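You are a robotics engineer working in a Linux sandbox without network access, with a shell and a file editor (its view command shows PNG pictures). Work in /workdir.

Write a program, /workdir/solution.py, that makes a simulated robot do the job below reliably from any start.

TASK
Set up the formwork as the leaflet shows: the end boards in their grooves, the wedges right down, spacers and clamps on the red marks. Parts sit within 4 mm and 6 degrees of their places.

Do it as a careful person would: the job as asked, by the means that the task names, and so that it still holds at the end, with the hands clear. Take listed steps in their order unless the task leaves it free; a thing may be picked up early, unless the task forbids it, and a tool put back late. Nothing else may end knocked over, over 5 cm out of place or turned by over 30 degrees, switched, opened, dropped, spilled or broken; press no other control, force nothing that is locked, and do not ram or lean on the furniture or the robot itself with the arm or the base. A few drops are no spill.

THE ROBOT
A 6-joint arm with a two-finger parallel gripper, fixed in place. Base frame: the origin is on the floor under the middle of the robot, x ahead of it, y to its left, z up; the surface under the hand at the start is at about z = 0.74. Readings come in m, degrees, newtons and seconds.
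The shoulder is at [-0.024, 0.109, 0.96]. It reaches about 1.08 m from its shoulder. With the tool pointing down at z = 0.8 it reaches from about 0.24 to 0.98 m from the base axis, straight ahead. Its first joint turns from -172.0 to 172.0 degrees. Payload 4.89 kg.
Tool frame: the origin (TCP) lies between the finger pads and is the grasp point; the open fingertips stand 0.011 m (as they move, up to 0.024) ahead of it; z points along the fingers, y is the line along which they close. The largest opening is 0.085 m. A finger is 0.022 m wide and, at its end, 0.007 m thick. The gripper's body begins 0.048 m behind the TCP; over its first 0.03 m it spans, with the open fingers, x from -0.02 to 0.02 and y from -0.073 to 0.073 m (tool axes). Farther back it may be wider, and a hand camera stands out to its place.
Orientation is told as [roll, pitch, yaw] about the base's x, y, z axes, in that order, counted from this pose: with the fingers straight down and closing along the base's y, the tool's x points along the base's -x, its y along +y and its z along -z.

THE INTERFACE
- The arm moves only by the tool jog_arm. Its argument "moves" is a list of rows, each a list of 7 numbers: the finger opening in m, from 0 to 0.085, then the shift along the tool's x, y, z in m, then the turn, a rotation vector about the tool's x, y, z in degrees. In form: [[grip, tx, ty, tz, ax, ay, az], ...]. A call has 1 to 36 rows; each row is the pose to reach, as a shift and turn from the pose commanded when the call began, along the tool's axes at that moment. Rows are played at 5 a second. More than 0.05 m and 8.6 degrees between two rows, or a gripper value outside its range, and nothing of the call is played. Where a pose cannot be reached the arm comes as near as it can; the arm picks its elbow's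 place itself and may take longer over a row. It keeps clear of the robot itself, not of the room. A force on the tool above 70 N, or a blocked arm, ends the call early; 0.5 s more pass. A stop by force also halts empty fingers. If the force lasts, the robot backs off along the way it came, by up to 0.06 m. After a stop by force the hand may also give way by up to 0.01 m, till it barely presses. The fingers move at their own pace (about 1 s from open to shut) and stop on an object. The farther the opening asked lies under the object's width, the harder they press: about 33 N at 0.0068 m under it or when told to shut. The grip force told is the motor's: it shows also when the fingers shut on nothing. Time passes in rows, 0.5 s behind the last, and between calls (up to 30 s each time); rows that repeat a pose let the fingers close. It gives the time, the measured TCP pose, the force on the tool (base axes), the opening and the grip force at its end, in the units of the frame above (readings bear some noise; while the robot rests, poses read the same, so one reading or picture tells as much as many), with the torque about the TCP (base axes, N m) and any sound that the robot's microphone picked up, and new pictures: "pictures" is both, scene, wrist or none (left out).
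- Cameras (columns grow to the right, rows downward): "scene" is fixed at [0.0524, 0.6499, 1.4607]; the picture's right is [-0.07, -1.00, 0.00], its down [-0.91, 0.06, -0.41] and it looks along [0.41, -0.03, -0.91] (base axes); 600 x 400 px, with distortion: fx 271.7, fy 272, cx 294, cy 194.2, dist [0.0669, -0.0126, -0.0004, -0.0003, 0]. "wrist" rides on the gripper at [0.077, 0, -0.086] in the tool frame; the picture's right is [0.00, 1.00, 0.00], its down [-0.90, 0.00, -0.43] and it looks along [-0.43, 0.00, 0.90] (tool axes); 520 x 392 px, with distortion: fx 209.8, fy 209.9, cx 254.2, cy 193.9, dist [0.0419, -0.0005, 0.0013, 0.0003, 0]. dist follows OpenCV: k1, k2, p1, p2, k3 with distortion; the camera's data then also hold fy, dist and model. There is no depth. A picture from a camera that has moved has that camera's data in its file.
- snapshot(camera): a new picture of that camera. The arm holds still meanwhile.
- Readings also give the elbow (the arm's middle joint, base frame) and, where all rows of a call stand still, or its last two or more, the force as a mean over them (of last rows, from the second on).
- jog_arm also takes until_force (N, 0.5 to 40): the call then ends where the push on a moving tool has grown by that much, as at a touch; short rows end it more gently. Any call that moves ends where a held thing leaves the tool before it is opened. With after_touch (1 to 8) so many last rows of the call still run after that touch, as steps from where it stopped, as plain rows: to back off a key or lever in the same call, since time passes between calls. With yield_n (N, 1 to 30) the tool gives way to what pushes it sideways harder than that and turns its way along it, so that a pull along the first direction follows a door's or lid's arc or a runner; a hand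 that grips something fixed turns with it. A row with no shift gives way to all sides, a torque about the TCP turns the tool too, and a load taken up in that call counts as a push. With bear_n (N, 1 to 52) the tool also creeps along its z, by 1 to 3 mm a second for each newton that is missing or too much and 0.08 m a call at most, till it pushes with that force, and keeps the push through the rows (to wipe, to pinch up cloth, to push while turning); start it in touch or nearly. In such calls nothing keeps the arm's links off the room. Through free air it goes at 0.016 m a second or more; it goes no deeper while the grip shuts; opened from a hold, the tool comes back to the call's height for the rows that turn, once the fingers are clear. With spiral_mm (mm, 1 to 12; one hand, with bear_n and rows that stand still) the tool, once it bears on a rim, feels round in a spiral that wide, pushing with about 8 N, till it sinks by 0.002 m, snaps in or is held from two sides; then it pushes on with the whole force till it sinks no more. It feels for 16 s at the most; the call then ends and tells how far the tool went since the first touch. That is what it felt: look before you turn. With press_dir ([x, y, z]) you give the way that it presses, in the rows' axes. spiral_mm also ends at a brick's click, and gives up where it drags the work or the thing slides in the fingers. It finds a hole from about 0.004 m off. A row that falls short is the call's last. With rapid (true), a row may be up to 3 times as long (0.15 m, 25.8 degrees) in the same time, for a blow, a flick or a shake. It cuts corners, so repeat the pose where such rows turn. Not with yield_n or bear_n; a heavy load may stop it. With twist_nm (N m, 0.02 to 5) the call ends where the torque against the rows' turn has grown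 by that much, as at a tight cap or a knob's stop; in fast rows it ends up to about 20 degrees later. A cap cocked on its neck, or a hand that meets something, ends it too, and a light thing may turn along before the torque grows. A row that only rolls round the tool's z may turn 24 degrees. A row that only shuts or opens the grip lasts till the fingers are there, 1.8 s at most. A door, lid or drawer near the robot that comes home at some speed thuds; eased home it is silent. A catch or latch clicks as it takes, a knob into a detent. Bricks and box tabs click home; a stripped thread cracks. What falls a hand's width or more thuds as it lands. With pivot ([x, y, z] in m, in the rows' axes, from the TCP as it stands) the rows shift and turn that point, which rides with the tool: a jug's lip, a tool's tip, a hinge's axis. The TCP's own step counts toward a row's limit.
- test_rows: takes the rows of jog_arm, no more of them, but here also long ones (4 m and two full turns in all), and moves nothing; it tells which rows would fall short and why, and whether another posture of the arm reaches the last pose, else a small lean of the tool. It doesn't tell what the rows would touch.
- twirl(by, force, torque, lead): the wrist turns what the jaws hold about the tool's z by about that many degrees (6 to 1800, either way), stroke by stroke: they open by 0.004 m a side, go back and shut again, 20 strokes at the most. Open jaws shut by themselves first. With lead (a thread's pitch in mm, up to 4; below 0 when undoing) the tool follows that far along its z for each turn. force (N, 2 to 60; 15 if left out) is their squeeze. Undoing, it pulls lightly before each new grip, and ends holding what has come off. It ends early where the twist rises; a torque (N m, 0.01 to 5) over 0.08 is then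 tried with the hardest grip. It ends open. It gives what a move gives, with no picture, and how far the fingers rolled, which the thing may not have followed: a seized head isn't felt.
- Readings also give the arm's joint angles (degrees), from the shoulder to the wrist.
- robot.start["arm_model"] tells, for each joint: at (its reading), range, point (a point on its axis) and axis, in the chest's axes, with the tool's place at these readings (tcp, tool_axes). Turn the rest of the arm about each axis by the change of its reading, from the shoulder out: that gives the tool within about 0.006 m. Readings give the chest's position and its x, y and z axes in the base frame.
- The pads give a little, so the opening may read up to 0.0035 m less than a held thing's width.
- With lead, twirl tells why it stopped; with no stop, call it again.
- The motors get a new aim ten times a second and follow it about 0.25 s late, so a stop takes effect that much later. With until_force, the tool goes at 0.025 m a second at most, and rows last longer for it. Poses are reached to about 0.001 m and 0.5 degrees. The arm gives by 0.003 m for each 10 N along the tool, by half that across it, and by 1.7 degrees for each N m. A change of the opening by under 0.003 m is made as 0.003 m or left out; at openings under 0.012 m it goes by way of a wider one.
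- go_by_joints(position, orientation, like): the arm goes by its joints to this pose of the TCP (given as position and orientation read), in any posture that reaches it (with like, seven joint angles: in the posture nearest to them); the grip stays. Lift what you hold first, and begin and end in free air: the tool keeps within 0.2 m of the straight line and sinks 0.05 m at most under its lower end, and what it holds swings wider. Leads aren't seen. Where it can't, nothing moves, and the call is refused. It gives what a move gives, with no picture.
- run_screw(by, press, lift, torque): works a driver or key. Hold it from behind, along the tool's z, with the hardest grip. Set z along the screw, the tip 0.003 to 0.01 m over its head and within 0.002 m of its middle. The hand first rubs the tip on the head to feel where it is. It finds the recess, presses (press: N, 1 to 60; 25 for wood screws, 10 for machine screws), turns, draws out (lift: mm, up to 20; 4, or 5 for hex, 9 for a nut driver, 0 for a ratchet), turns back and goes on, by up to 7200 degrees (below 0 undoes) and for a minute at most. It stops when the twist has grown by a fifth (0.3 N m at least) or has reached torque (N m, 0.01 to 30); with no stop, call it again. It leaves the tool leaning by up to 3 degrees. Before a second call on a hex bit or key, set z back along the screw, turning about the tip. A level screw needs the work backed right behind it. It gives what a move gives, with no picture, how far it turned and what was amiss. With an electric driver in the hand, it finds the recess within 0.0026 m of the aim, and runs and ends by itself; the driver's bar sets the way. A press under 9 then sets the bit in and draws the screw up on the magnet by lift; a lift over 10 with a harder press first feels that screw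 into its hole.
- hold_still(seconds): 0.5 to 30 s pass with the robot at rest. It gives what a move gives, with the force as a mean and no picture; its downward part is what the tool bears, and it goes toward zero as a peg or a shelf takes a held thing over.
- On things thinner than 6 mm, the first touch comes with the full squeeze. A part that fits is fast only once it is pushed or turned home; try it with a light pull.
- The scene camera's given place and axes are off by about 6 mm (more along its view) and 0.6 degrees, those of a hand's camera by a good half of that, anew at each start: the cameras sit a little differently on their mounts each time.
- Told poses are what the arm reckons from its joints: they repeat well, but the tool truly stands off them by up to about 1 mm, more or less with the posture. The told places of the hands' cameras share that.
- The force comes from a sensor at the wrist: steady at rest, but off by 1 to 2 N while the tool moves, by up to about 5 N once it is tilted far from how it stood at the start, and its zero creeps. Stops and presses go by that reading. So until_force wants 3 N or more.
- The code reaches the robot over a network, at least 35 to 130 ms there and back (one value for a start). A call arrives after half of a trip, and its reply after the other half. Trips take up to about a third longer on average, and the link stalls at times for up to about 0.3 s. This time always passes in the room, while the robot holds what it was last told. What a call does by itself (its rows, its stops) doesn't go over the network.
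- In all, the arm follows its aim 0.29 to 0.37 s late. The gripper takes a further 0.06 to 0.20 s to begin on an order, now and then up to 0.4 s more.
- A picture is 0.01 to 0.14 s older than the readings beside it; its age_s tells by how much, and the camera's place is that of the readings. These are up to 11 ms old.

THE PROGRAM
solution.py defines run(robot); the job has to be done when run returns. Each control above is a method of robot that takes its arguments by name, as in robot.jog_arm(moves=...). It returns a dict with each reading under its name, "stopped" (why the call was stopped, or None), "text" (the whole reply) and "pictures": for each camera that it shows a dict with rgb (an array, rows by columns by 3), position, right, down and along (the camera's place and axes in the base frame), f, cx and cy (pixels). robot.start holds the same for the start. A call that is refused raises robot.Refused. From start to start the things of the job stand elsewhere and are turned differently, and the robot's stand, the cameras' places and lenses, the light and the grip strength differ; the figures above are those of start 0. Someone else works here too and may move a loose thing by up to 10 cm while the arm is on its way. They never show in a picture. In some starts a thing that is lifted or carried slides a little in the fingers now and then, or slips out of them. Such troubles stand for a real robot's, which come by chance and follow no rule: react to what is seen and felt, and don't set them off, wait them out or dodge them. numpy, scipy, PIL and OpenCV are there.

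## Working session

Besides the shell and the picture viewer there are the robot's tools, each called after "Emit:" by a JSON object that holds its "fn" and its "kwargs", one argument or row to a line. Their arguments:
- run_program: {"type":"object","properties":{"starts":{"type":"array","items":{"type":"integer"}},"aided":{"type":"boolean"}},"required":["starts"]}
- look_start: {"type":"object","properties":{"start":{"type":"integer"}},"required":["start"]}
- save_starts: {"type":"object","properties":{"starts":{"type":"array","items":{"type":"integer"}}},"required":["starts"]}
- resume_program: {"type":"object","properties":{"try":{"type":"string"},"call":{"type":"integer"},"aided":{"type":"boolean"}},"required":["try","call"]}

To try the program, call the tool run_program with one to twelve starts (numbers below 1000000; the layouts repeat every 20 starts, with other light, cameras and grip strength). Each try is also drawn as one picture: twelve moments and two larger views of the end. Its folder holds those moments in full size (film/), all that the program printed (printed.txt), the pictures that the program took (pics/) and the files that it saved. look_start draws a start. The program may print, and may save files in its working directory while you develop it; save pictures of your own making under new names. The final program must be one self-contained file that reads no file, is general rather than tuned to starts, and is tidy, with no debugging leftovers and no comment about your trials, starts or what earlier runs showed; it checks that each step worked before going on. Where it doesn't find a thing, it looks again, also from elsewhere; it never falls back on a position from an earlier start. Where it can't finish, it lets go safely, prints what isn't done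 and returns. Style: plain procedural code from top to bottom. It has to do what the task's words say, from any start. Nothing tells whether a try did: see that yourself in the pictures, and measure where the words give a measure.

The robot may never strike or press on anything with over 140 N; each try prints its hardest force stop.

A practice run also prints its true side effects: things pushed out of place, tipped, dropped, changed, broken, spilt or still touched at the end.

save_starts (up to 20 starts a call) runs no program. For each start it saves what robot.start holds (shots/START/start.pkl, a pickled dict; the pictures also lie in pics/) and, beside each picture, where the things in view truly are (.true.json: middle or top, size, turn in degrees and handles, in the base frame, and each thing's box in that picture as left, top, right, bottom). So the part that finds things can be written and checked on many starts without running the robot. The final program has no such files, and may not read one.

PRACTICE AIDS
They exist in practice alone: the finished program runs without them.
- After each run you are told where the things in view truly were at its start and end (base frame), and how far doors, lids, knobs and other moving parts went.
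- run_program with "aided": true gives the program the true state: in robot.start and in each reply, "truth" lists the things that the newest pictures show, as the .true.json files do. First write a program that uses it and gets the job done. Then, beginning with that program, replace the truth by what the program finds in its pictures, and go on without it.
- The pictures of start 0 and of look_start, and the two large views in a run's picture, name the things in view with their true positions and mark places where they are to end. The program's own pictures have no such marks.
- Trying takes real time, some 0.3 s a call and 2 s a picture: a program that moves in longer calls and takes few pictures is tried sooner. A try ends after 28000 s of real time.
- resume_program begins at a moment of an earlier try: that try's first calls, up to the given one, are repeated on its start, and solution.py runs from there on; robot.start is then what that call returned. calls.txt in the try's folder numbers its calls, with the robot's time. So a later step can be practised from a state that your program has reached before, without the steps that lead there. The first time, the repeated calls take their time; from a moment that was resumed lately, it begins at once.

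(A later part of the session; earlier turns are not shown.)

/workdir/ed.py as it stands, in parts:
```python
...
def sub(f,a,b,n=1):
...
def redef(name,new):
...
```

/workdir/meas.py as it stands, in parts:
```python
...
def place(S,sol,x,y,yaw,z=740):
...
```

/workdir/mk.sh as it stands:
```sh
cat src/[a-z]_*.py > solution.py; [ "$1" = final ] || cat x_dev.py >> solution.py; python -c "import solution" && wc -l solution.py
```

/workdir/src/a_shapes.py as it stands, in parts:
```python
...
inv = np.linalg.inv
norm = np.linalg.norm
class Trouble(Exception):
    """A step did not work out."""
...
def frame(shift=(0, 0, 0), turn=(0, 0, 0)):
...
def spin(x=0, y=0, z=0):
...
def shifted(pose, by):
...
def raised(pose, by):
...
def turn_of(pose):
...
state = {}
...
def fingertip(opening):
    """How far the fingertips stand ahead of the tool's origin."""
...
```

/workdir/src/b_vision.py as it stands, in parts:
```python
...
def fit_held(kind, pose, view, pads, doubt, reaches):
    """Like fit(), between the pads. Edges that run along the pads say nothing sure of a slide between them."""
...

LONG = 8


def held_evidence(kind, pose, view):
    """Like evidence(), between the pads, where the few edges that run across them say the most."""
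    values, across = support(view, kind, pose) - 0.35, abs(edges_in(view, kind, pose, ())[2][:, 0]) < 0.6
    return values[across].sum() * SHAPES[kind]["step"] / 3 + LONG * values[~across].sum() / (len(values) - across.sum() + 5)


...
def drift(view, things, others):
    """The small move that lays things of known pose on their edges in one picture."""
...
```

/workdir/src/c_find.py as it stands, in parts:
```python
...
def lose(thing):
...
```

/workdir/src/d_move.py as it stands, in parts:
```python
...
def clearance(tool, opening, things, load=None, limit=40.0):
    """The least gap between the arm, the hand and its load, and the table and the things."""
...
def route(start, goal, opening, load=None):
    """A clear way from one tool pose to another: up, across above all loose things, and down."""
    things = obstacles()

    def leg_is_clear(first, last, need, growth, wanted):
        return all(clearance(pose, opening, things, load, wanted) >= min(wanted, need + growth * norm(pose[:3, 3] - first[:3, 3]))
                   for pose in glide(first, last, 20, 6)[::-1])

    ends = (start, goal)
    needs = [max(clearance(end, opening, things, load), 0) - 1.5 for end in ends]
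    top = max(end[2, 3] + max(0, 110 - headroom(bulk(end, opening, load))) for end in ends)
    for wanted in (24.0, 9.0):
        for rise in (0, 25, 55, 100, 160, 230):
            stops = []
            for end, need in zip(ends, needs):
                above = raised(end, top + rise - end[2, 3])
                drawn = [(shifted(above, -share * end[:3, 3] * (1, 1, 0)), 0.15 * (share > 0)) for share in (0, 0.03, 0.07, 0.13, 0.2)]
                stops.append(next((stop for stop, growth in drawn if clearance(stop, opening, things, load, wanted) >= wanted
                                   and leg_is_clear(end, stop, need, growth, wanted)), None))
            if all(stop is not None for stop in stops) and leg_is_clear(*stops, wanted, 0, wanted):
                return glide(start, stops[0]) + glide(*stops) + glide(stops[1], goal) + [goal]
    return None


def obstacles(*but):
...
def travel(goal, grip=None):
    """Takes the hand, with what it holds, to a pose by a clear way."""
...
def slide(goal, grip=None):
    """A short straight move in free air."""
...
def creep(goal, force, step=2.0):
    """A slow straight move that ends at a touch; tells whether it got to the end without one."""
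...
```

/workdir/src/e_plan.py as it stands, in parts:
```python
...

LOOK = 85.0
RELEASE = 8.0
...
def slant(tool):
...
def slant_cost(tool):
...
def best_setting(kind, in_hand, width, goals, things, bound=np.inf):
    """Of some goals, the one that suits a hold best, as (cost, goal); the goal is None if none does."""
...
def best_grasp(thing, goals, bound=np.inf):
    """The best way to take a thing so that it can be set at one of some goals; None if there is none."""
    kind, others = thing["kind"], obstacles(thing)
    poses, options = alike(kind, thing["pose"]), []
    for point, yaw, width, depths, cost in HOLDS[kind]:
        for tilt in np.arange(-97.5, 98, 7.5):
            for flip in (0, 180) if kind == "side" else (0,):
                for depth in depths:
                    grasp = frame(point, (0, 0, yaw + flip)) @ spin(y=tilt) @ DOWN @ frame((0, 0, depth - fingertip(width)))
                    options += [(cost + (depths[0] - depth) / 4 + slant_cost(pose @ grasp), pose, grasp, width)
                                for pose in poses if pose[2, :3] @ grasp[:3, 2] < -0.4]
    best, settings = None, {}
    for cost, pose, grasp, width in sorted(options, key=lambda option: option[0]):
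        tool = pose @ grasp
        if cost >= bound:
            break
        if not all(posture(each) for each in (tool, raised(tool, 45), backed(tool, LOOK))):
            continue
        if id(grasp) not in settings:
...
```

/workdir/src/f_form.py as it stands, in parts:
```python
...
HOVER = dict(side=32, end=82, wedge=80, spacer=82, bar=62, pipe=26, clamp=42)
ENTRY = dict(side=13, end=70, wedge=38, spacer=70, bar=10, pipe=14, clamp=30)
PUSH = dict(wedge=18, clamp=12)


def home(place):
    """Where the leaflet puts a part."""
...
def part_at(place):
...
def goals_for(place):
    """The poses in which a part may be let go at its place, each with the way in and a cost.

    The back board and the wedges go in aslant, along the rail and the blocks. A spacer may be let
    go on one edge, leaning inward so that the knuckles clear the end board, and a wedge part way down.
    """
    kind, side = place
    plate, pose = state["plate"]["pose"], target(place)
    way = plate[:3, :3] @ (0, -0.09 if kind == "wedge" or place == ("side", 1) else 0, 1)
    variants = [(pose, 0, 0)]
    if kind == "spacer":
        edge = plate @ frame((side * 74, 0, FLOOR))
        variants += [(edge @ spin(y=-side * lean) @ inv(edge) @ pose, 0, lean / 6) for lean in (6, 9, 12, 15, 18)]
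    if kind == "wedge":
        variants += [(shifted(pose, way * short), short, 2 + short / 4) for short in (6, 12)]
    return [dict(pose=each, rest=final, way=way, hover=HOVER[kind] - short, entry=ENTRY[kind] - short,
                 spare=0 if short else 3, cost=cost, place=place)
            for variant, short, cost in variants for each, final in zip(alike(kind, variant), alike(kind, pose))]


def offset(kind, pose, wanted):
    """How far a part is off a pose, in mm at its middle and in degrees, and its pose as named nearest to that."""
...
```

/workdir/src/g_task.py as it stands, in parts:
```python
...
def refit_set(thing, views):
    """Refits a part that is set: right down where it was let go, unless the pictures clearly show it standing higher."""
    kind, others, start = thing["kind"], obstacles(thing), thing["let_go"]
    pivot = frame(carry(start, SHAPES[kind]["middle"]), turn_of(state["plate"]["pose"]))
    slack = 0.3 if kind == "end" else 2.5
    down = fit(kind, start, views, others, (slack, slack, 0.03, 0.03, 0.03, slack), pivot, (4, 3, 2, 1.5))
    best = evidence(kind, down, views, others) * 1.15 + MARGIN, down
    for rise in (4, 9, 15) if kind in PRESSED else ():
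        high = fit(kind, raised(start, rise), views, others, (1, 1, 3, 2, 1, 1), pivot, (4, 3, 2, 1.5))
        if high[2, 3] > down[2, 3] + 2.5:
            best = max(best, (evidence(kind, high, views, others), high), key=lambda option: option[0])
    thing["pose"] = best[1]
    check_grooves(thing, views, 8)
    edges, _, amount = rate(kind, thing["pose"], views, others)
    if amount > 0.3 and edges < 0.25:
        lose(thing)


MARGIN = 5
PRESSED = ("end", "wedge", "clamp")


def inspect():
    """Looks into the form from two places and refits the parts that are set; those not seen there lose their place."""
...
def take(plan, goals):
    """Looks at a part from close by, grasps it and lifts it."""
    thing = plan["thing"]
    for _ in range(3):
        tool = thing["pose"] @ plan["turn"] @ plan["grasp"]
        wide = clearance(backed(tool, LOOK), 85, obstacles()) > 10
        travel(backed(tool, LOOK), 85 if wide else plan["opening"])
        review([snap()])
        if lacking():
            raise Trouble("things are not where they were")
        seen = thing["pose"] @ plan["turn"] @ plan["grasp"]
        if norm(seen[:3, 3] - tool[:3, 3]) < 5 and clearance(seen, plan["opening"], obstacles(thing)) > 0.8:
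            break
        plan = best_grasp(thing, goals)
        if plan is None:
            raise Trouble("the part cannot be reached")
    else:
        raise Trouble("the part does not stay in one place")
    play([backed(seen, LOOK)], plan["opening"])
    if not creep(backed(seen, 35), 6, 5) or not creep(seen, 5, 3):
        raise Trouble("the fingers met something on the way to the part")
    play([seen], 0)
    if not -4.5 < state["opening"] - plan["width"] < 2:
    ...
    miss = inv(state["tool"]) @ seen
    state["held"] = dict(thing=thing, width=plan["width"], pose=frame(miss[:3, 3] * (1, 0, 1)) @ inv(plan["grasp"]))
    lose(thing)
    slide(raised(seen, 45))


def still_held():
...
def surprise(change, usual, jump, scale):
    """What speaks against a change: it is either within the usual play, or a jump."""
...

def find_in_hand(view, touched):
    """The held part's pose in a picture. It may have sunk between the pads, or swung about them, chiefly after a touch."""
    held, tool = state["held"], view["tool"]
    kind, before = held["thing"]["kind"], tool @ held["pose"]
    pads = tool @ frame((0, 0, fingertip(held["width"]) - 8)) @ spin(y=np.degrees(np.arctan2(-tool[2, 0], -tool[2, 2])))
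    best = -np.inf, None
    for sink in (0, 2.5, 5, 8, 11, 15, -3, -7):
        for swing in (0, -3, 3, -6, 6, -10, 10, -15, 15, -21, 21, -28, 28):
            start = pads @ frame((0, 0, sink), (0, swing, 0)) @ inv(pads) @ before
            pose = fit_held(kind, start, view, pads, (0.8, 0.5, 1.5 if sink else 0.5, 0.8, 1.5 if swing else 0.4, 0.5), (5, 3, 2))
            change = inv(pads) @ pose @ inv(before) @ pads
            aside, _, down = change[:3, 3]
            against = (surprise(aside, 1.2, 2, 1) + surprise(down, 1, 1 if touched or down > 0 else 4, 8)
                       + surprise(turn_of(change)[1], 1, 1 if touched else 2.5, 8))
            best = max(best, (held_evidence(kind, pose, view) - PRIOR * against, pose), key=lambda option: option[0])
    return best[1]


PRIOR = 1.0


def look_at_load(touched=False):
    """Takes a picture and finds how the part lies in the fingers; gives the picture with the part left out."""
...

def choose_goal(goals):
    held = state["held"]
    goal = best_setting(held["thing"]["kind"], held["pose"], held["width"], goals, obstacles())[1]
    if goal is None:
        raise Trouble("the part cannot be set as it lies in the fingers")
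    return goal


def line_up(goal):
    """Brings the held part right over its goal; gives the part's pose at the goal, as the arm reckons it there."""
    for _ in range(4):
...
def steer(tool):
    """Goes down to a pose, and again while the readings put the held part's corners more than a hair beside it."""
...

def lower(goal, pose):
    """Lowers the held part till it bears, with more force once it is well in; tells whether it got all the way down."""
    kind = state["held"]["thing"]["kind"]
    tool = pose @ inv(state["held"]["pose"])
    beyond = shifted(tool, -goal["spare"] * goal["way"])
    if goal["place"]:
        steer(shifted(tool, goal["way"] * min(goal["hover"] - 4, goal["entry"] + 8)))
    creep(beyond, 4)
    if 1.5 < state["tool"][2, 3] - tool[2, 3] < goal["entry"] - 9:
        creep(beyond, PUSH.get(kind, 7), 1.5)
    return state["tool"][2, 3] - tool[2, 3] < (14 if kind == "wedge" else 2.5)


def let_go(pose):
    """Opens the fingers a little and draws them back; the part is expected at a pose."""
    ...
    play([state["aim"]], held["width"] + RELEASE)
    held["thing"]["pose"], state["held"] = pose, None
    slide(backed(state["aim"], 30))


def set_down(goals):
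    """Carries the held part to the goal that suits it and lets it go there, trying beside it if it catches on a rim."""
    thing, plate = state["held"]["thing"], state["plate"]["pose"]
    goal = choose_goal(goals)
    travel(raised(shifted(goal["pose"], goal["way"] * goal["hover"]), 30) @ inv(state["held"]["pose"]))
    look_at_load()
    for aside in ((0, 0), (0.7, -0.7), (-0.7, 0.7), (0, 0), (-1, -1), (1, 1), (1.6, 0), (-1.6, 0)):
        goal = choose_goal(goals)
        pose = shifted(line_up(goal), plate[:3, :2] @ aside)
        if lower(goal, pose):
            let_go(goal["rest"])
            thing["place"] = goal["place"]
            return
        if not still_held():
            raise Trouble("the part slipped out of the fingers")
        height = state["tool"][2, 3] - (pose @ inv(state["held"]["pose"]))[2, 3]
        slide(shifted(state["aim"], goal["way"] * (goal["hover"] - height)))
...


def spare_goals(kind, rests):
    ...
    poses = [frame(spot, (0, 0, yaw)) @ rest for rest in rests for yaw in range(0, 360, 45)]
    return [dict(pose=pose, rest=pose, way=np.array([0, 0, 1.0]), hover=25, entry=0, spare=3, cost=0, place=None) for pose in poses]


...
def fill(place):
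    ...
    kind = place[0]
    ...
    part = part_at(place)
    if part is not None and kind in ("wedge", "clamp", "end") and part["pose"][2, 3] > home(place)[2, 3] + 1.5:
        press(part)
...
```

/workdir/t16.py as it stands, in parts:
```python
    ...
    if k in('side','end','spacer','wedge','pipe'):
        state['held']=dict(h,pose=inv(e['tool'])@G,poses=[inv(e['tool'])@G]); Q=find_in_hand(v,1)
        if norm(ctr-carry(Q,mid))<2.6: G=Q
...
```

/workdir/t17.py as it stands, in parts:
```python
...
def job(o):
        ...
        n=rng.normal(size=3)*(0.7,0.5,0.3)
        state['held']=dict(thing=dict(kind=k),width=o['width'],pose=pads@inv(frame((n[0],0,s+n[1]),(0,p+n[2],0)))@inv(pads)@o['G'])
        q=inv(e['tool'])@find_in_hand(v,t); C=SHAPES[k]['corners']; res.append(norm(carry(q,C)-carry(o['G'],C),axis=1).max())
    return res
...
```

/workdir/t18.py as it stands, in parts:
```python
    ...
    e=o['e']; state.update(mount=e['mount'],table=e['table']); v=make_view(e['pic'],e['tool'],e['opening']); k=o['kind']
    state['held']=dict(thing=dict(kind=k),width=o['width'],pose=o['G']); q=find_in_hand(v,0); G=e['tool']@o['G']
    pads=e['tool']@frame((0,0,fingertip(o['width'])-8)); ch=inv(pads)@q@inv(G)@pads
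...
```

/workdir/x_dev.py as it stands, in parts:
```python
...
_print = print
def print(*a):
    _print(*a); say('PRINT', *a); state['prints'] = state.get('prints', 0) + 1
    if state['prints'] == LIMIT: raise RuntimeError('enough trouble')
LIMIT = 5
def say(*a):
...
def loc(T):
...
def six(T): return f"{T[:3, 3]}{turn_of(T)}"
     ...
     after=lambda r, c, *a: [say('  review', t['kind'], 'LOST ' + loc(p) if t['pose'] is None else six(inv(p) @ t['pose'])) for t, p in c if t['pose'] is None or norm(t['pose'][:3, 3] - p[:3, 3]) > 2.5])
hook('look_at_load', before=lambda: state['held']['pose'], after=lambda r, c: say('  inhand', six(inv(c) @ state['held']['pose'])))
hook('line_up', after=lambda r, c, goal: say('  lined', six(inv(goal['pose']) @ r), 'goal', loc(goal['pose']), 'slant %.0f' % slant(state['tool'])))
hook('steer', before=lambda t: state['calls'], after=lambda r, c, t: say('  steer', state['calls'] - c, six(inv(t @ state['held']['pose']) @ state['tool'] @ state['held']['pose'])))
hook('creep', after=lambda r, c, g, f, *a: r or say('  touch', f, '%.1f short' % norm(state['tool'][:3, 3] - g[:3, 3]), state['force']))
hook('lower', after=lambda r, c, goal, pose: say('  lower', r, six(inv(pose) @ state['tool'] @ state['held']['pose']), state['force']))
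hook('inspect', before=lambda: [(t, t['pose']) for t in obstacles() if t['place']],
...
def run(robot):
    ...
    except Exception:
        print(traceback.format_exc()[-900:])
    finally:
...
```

```bash
cd /workdir && python - <<'EOF'
from ed import *
sub('g','''MARGIN = 5
PRESSED = ("end", "wedge", "clamp")


''','')
sub('g','1.15 + MARGIN','1.15 + 5')
sub('g','''PRIOR = 1.0


''','')
sub('b','''LONG = 8


''','')
sub('b','LONG * values','8 * values')
sub('f','''PUSH = dict(wedge=18, clamp=12)
''','''
# How hard a part that is well in may be pushed, and how far above its place it may then be let go.
PUSH = dict(side=7, end=7, wedge=18, spacer=7, bar=7, pipe=7, clamp=12)
SHORT = dict(side=5, end=20, wedge=14, spacer=8, bar=6, pipe=7, clamp=18)
PRESSED = ("end", "wedge", "clamp")
''')
sub('f','''(edge @ spin(y=-side * lean) @ inv(edge) @ pose, 0, lean / 6) for lean in (6, 9, 12, 15, 18)]''',
 '''(edge @ frame((side * lean / 12, 0, 0), (0, -side * lean, 0)) @ inv(edge) @ pose, 0, lean / 6) for lean in range(6, 25, 3)]''')
sub('f','spare=0 if short else 3, cost','spare=0 if short else 12, cost')
sub('g','entry=0, spare=3,','entry=0, spare=12,')
sub('e','''LOOK = 85.0''','''# Tilting the hand this far lets its camera see both ends of the part in the fingers.
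TILT = dict(bar=15, clamp=15)

LOOK = 85.0''')
sub('e','''                    options += [(cost + (depths[0] - depth) / 4 + slant_cost(pose @ grasp), pose, grasp, width)
                                for pose in poses if pose[2, :3] @ grasp[:3, 2] < -0.4]''','''                    against = cost + (depths[0] - depth) / 4 + np.clip(TILT.get(kind, -99) + tilt, 0, 20) * 0.4
                    options += [(against + slant_cost(pose @ grasp), pose, grasp, width)
                                for pose in poses if pose[2, :3] @ grasp[:3, 2] < -0.4]''')
sub('d','needs = [max(clearance(end, opening, things, load), 0) - 1.5 for end in ends]','needs = [max(clearance(end, opening, things, load), least) - 1.5 for end, least in zip(ends, (-5, 0))]')
redef('find_in_hand','''
def find_in_hand(view, touched):
    """The held part's pose in a picture. It may have sunk between the pads, or swung about them, chiefly after a touch."""
    held, tool = state["held"], view["tool"]
    kind = held["thing"]["kind"]
    pads = tool @ frame((0, 0, fingertip(held["width"]) - 8)) @ spin(y=np.degrees(np.arctan2(-tool[2, 0], -tool[2, 2])))

    def against(pose, before):
        change = inv(pads) @ pose @ inv(tool @ before) @ pads
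        aside, _, down = change[:3, 3]
        return (surprise(aside, 1.2, 2, 1) + surprise(down, 1, 1 if touched or down > 0 else 4, 8)
                + surprise(turn_of(change)[1], 1, 1 if touched else 2.5, 8))

    starts = [(held["grasped"], 0, 0)] + [(held["pose"], sink, swing) for sink in (0, 2.5, 5, 8, 11, 15, -3, -7)
                                          for swing in (0, -3, 3, -6, 6, -10, 10, -15, 15, -21, 21, -28, 28)]
    poses = [fit_held(kind, pads @ frame((0, 0, sink), (0, swing, 0)) @ inv(pads) @ tool @ start, view, pads,
                      (0.8, 0.5, 1.5 if sink else 0.5, 0.8, 1.5 if swing else 0.4, 0.5), (5, 3, 2)) for start, sink, swing in starts]
    return max(poses, key=lambda pose: held_evidence(kind, pose, view) - min(against(pose, held["pose"]), against(pose, held["grasped"]) + 0.5))
''')
sub('g','''    state["held"] = dict(thing=thing, width=plan["width"], pose=frame(miss[:3, 3] * (1, 0, 1)) @ inv(plan["grasp"]))
    lose(thing)
    slide(raised(seen, 45))
''','''    pose = frame(miss[:3, 3] * (1, 0, 1)) @ inv(plan["grasp"])
    state["held"] = dict(thing=thing, width=plan["width"], pose=pose, grasped=pose)
    lift = HOVER[thing["kind"]] + 10 if thing["place"] else 45
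    lose(thing)
    slide(raised(seen, lift))
''')
redef('choose_goal','''
def choose_goal(goals):
    """The goal that suits the part as it lies in the fingers; once chosen, a goal is kept if it can be."""
    held = state["held"]
    goal = best_setting(held["thing"]["kind"], held["pose"], held["width"], goals, obstacles())[1]
    if goal is None:
        raise Trouble("the part cannot be set as it lies in the fingers")
    goal["cost"] = min(each["cost"] for each in goals) - 2
    return goal
''')
redef('line_up','''
def line_up(goals, touched):
    """Brings the held part right over one of its goals; gives that goal and the part's pose there, as the arm reckons it."""
    for _ in range(5):
        goal = choose_goal(goals)
        tool = shifted(goal["pose"], goal["way"] * goal["hover"]) @ inv(state["held"]["pose"])
        move = inv(state["aim"]) @ tool
        if norm(move[:3, 3]) > 60 or norm(turn_of(move)) > 12:
            travel(raised(tool, 30))
            look_at_load(touched)
            continue
        slide(tool)
        view = look_at_load(touched)
        form = [thing for thing in obstacles() if thing["place"] or thing["kind"] == "plate"]
        pose = drift(view, form, ()) @ goal["pose"] if goal["place"] else goal["pose"]
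        miss = inv(tool) @ shifted(pose, goal["way"] * goal["hover"]) @ inv(state["held"]["pose"])
        if norm(miss[:3, 3]) < 3 and norm(turn_of(miss)) < 2:
            return goal, pose
    raise Trouble("the part does not keep still in the fingers")
''')
redef('lower','''
def lower(goal, pose):
    """Lowers the held part till it bears, with more force once it is well in; gives how far it stays above its goal."""
    tool = pose @ inv(state["held"]["pose"])
    if goal["place"]:
        steer(shifted(tool, goal["way"] * min(goal["hover"] - 4, goal["entry"] + 8)))
    if creep(shifted(tool, -goal["way"] * min(3, goal["spare"])), 4) and goal["spare"]:
        creep(shifted(tool, -goal["way"] * goal["spare"]), 4, 1.5)
    if 1.5 < state["tool"][2, 3] - tool[2, 3] < goal["entry"] - 9:
        creep(shifted(tool, -2 * goal["way"]), PUSH[state["held"]["thing"]["kind"]], 1.5)
    return state["tool"][2, 3] - tool[2, 3]
''')
sub('g','''    held["thing"]["pose"], state["held"] = pose, None
''','''    held["thing"].update(pose=pose, let_go=pose)
    state["held"] = None
''')
redef('set_down','''
def set_down(goals):
    """Carries the held part to the goal that suits it and lets it go there, trying beside it if it catches on a rim."""
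    thing, plate = state["held"]["thing"], state["plate"]["pose"]
    for attempt, aside in enumerate(((0, 0), (0.7, -0.7), (-0.7, 0.7), (-1.2, -0.7), (1.2, 0.7))):
        goal, pose = line_up(goals, attempt > 0)
        height = lower(goal, shifted(pose, plate[:3, :2] @ aside))
        if not still_held():
            raise Trouble("the part slipped out of the fingers")
        if height < (SHORT[thing["kind"]] if goal["place"] else 22):
            let_go(goal["rest"])
            thing["place"] = goal["place"]
            return
        slide(shifted(state["aim"], goal["way"] * (goal["hover"] - height)))
    raise Trouble("the part does not go in")
''')
sub('g','kind in ("wedge", "clamp", "end") and part["pose"][2, 3] > home(place)[2, 3] + 1.5','kind in PRESSED and part["pose"][2, 3] > home(place)[2, 3] + 2')
redef('is_home','''
def is_home(place, shift=3.2, turn=4.5):
    part = part_at(place)
    if part is None:
        return False
    off = offset(place[0], part["pose"], home(place))
    return off[0] < shift and off[1] < turn and part["pose"][2, 3] < home(place)[2, 3] + 0.8 * shift
''')
sub('x_dev.py',"before=lambda: state['held']['pose'], after=lambda r, c: say('  inhand', six(inv(c) @ state['held']['pose'])))","before=lambda *a: state['held']['pose'], after=lambda r, c, *a: (norm((inv(c) @ state['held']['pose'])[:3, 3]) > 1.2 or norm(turn_of(inv(c) @ state['held']['pose'])) > 1) and say('  inhand', six(inv(c) @ state['held']['pose'])))")
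sub('x_dev.py',"""after=lambda r, c, goal: say('  lined', six(inv(goal['pose']) @ r), 'goal', loc(goal['pose']), 'slant %.0f' % slant(state['tool'])))""","""after=lambda r, c, *a: say('  lined', (inv(r[0]['pose']) @ r[1])[:3, 3], 'goal', loc(r[0]['pose']), 'slant %.0f' % slant(state['tool'])))""")
sub('x_dev.py',"say('  lower', r, six(","say('  lower', '%.1f' % r, six(")
sub('x_dev.py',"after=lambda r, c, g, f, *a: r or say(","after=lambda r, c, g, f, *a: r or f == 4 or say(")
sub('x_dev.py',"if state['prints'] == LIMIT:","if state['prints'] == LIMIT and 'Not done' not in a[0] and 'Stopped' not in a[0]:")
sub('x_dev.py',"print(traceback.format_exc()[-900:])","_print(traceback.format_exc()[-500:]); say(traceback.format_exc())")
sub('t17.py',"@inv(pads)@o['G'])\n","@inv(pads)@o['G']); state['held']['grasped']=state['held']['pose']\n")
sub('t16.py',"poses=[inv(e['tool'])@G]","grasped=inv(e['tool'])@G")
sub('t18.py',"pose=o['G'])","pose=o['G'],grasped=o['G'])")
EOF
sh mk.sh; cat t5.py; python t5.py 0 1 12 2>&1 | cut -c1-150
```

```text
1513 solution.py
exec(open('h.py').read())
def scene_things(n):
    L=[json.load(open(f))['things'] for f in glob.glob(f'shots/{n}/pics/*.true.json')]
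    TT=truth_things(L)
    for t in TT:
        t['place']=None
        if t['tilt']>10:
            c=np.array(t['raw']['centre'])*1000
            t['pose']=frame((*c[:2],740),(0,0,t['raw']['yaw']))@resting('wedge',FALLEN['wedge'][0 if c[2]<750 else 1])
    B=[t for t in TT if t['kind']=='bar']
    if len(B)==2 and not any(t['kind']=='rack' for t in TT):
        T=B[0]['pose'].copy(); T[:2,3]=(B[0]['pose'][:2,3]+B[1]['pose'][:2,3])/2; T[2,3]=740; TT.append(dict(kind='rack',pose=T,place=None))
    return TT
if __name__=='__main__':
  for n in map(int,sys.argv[1:]):
    S=pickle.load(open(f'shots/{n}/start.pkl','rb')); learn_arm(S)
    plate=dict(kind='plate',pose=PL(n),place=None)
    state.update(table=740.,plate=plate,held=None,things=[plate,dict(kind='wall',pose=PL(n),place=None)]+scene_things(n))
    out=[]; t0=time.time()
    for place in STEPS:
        k=place[0]; G=goals_for(place); best=None
        C=[t for t in state['things'] if t['kind']==k and not t['place']]
        for t in C: best=best_grasp(t,G,best['cost'] if best else np.inf) or best
        if best:
            t=best['thing']; tool=t['pose']@best['turn']@best['grasp']; c,g=best_setting(k,inv(best['grasp']),best['width'],G,obstacles(t)); tp=g['pose']@inv(best['grasp'])
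            old=t['pose']; t['pose']=None
            r=route(raised(tool,45),raised(shifted(tp,g['way']*g['hover']),30),best['width'],(k,inv(best['grasp'])))
            out.append(f"{k[:2]} {best['cost']:.0f}/{slant(tool):.0f}/{slant(tp):.0f}/{best['opening']-best['width']:.0f}"+('' if r else ' NOROUTE'))
        else:
            out.append(f'{k} NONE({len(C)})'); t=C[0] if C else dict(kind=k)
            if not C: state['things'].append(t)
        t.update(pose=home(place),place=place)
    print(n,' | '.join(out),f'{time.time()-t0:.0f}s',flush=True)
0 si 2/0/0/16 | si 3/15/15/16 | en 0/0/0/16 | en 1/0/0/16 | we 2/0/3/16 | we 15/30/30/16 | sp 5/0/18/16 | sp 8/0/18/16 | ba 14/0/16/16 | ba 14/4/16/16
1 si 0/0/0/16 | si 0/0/0/16 | en 0/0/0/16 | en 0/0/0/16 | we 2/0/3/16 | we 2/0/3/16 | sp 5/0/18/16 | sp 5/0/18/16 | ba 14/0/16/16 | ba 14/0/16/16 | pi
12 si 0/0/0/16 | si 0/0/0/16 | en 0/0/0/16 | en 0/0/0/16 | we 2/0/3/16 | we 3/8/8/16 | sp 5/0/18/16 | sp 9/0/18/11 | ba 14/0/16/16 | ba 14/0/16/16 | p
```

```bash
cd /workdir && python - <<'EOF'
from ed import *
sub('e','TILT = dict(bar=15, clamp=15)','TILT = dict(clamp=15)')
sub('e','lets its camera see both ends of the part in the fingers','lets its camera see the end face of the part in the fingers')
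sub('g','''        return (surprise(aside, 1.2, 2, 1) + surprise(down, 1, 1 if touched or down > 0 else 4, 8)
                + surprise(turn_of(change)[1], 1, 1 if touched else 2.5, 8))''','''        return (surprise(aside, 1.2, 2, 1) + surprise(down, 1, 1 if touched or down > 0 else 4, 8)
                + surprise(turn_of(change)[1], 1, 1 if touched else 2.5, 8)) * (3 if kind == "bar" else 1)''')
sub('f','bar=6, pipe=7, clamp=18','bar=7.5, pipe=7, clamp=18')
sub('t5.py',"""print(n,' | '.join(out),""","""print(n,'|'.join(out).replace('/16|','|'),""")
EOF
sh mk.sh; export OMP_NUM_THREADS=1 OPENBLAS_NUM_THREADS=1; (python t5.py 0 1 2 3 4 5 6 7 8 9 > v/p1.txt 2>&1 &  python t5.py 10 11 12 13 14 15 16 17 18 19 > v/p2.txt 2>&1; wait); cat v/p1.txt v/p2.txt
```

```text
1513 solution.py
0 si 2/0/0|si 3/15/15|en 0/0/0|en 1/0/0|we 2/0/3|we 15/30/30|sp 5/0/18|sp 8/0/18|ba 8/0/16|ba 8/4/16|pi 0/0/0|pi 0/0/0|cl 4/15/15/11|cl 3/15/15/16 25s
1 si 0/0/0|si 0/0/0|en 0/0/0|en 0/0/0|we 2/0/3|we 2/0/3|sp 5/0/18|sp 5/0/18|ba 8/0/16|ba 8/0/16|pi 0/0/0|pi 0/0/0|cl 3/15/15|cl 3/15/15/16 27s
2 si 1/0/0|si 1/0/0|en 0/0/0|en 0/0/0|we 2/0/3|we 2/0/3|sp 5/0/18|sp 5/0/18|ba 8/0/16|ba 8/0/16|pi 0/0/0|pi 3/15/15|cl 3/15/15|cl 3/15/15/16 20s
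3 si 1/0/0|si 0/0/0|en 0/0/0|en 0/0/0|we 3/8/8|we 5/15/15|sp 5/0/18|sp 5/0/18|ba 8/0/16|ba 8/0/16|pi 0/0/0|pi 0/0/0|cl 3/15/15|cl 3/15/15/16 24s
4 si 1/0/0|si 1/0/0|en 0/0/0|en 1/0/0|we 2/0/3|we 2/0/3|sp 5/0/18|sp 5/0/18|ba 8/0/16|ba 8/0/16|pi 0/0/0|pi 0/0/0|cl 3/15/15|cl 3/15/15/16 24s
5 si 0/0/0|si 0/0/0|en 0/0/0|en 0/0/0|we 2/0/3|we 2/0/3|sp 5/0/18|sp 5/0/18|ba 8/0/16|ba 8/0/16|pi 0/0/0|pi 1/0/0|cl 3/15/15|cl 3/15/15/16 20s
6 si 0/0/0|si 1/0/0|en 0/0/0|en 0/0/0|we 2/0/3|we 4/15/15|sp 5/0/18|sp 5/0/18|ba 8/0/16|ba 8/0/16|pi 0/0/0|pi 2/8/7|cl 3/15/15|cl 3/15/15/16 19s
7 si 1/0/0|si 1/0/0|en 0/0/0|en 0/0/0|we 3/8/8|we 4/0/3|sp 5/0/18|sp 5/0/18|ba 8/0/16|ba 8/0/16|pi 0/0/0|pi 4/23/23|cl 3/15/15|cl 3/15/15/16 19s
8 si 0/0/0|si 1/0/0|en 0/0/0|en 0/0/0|we 2/0/3|we 2/0/3|sp 5/0/18|sp 5/0/18|ba 9/12/16|ba 12/16/16|pi 0/0/0|pi 0/0/0|cl 3/15/15|cl 3/15/15/16 27s
9 si 1/0/0|si 2/8/7|en 0/0/0|en 0/0/0|we 2/0/3|we 3/0/3|sp 5/0/18|sp 5/0/18|ba 13/16/16|ba 16/20/16|pi 0/0/0|pi 0/0/0|cl 3/15/15|cl 3/15/15/16 30s
10 si 1/0/0|si 1/0/0|en 0/0/0|en 0/0/0|we 2/0/3|we 2/0/3|sp 5/0/18|sp 5/0/18|ba 8/0/16|ba 8/0/16|pi 0/0/0|pi 0/0/0|cl 4/15/15/11|cl 3/15/15/16 20s
11 si 0/0/0|si 0/0/0|en 0/0/0|en 0/0/0|we 2/0/3|we 2/0/3|sp 5/0/18|sp 5/0/18|ba 8/0/16|ba 8/0/16|pi 0/0/0|pi 1/8/7|cl 3/15/15|cl 3/15/15/16 26s
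12 si 0/0/0|si 0/0/0|en 0/0/0|en 0/0/0|we 2/0/3|we 3/8/8|sp 5/0/18|sp 9/0/18/11|ba 8/0/16|ba 8/0/16|pi 4/22/23|pi 6/23/23|cl 3/15/15|cl 3/15/15/16 26s
13 si 1/0/0|si 1/0/0|en 0/0/0|en 0/0/0|we 2/0/3|we 2/0/3|sp 5/0/18|sp 5/0/18|ba 8/0/16|ba 8/0/16|pi 0/0/0|pi 0/0/0|cl 3/15/15|cl 3/15/15/16 24s
14 si 0/0/0|si 1/0/0|en 0/0/0|en 0/0/0|we 2/0/3|we 2/0/3|sp 5/0/18|sp 5/0/18|ba 8/0/16|ba 8/0/16|pi 0/0/0|pi 3/15/15|cl 3/15/15|cl 3/15/15/16 23s
15 si 1/0/0|si 1/0/0|en 0/0/0|en 0/0/0|we 2/0/3|wedge NONE(1)|sp 5/0/18|sp 5/0/18|ba 8/0/16|ba 8/0/16|pi 0/0/0|pi 0/0/0|cl 3/15/15|cl 3/15/15/16 20s
16 si 1/0/0|si 1/0/0|en 0/0/0|en 0/0/0|we 2/0/3|we 19/27/60|sp 5/0/18|sp 5/0/18|ba 8/0/16|ba 8/0/16|pi 0/0/0|pi 0/0/0|cl 3/15/15|cl 3/15/15/16 17s
17 si 1/0/0|si 1/0/0|en 0/0/0|en 0/0/0|we 2/0/3|we 2/0/3|sp 5/0/18|sp 5/0/18|ba 8/4/16|ba 9/12/16|pi 0/0/0|pi 0/0/0|cl 3/15/15|cl 3/15/15/16 24s
18 si 1/0/0|si 1/0/0|en 0/0/0|en 0/0/0|we 2/0/3|we 2/0/3|sp 5/0/18|sp 5/0/18|ba 8/0/16|ba 8/0/16|pi 0/0/0|pi 0/0/0|cl 3/15/15|cl 3/15/15/16 23s
19 si 1/0/0|si 1/0/0|en 0/0/0|en 0/0/0|we 2/0/3|we 2/0/3|sp 5/0/18|sp 5/0/18|ba 8/0/16|ba 8/0/16|pi 0/0/0|pi 0/0/0|cl 3/15/15|cl 3/15/15/16 23s
```

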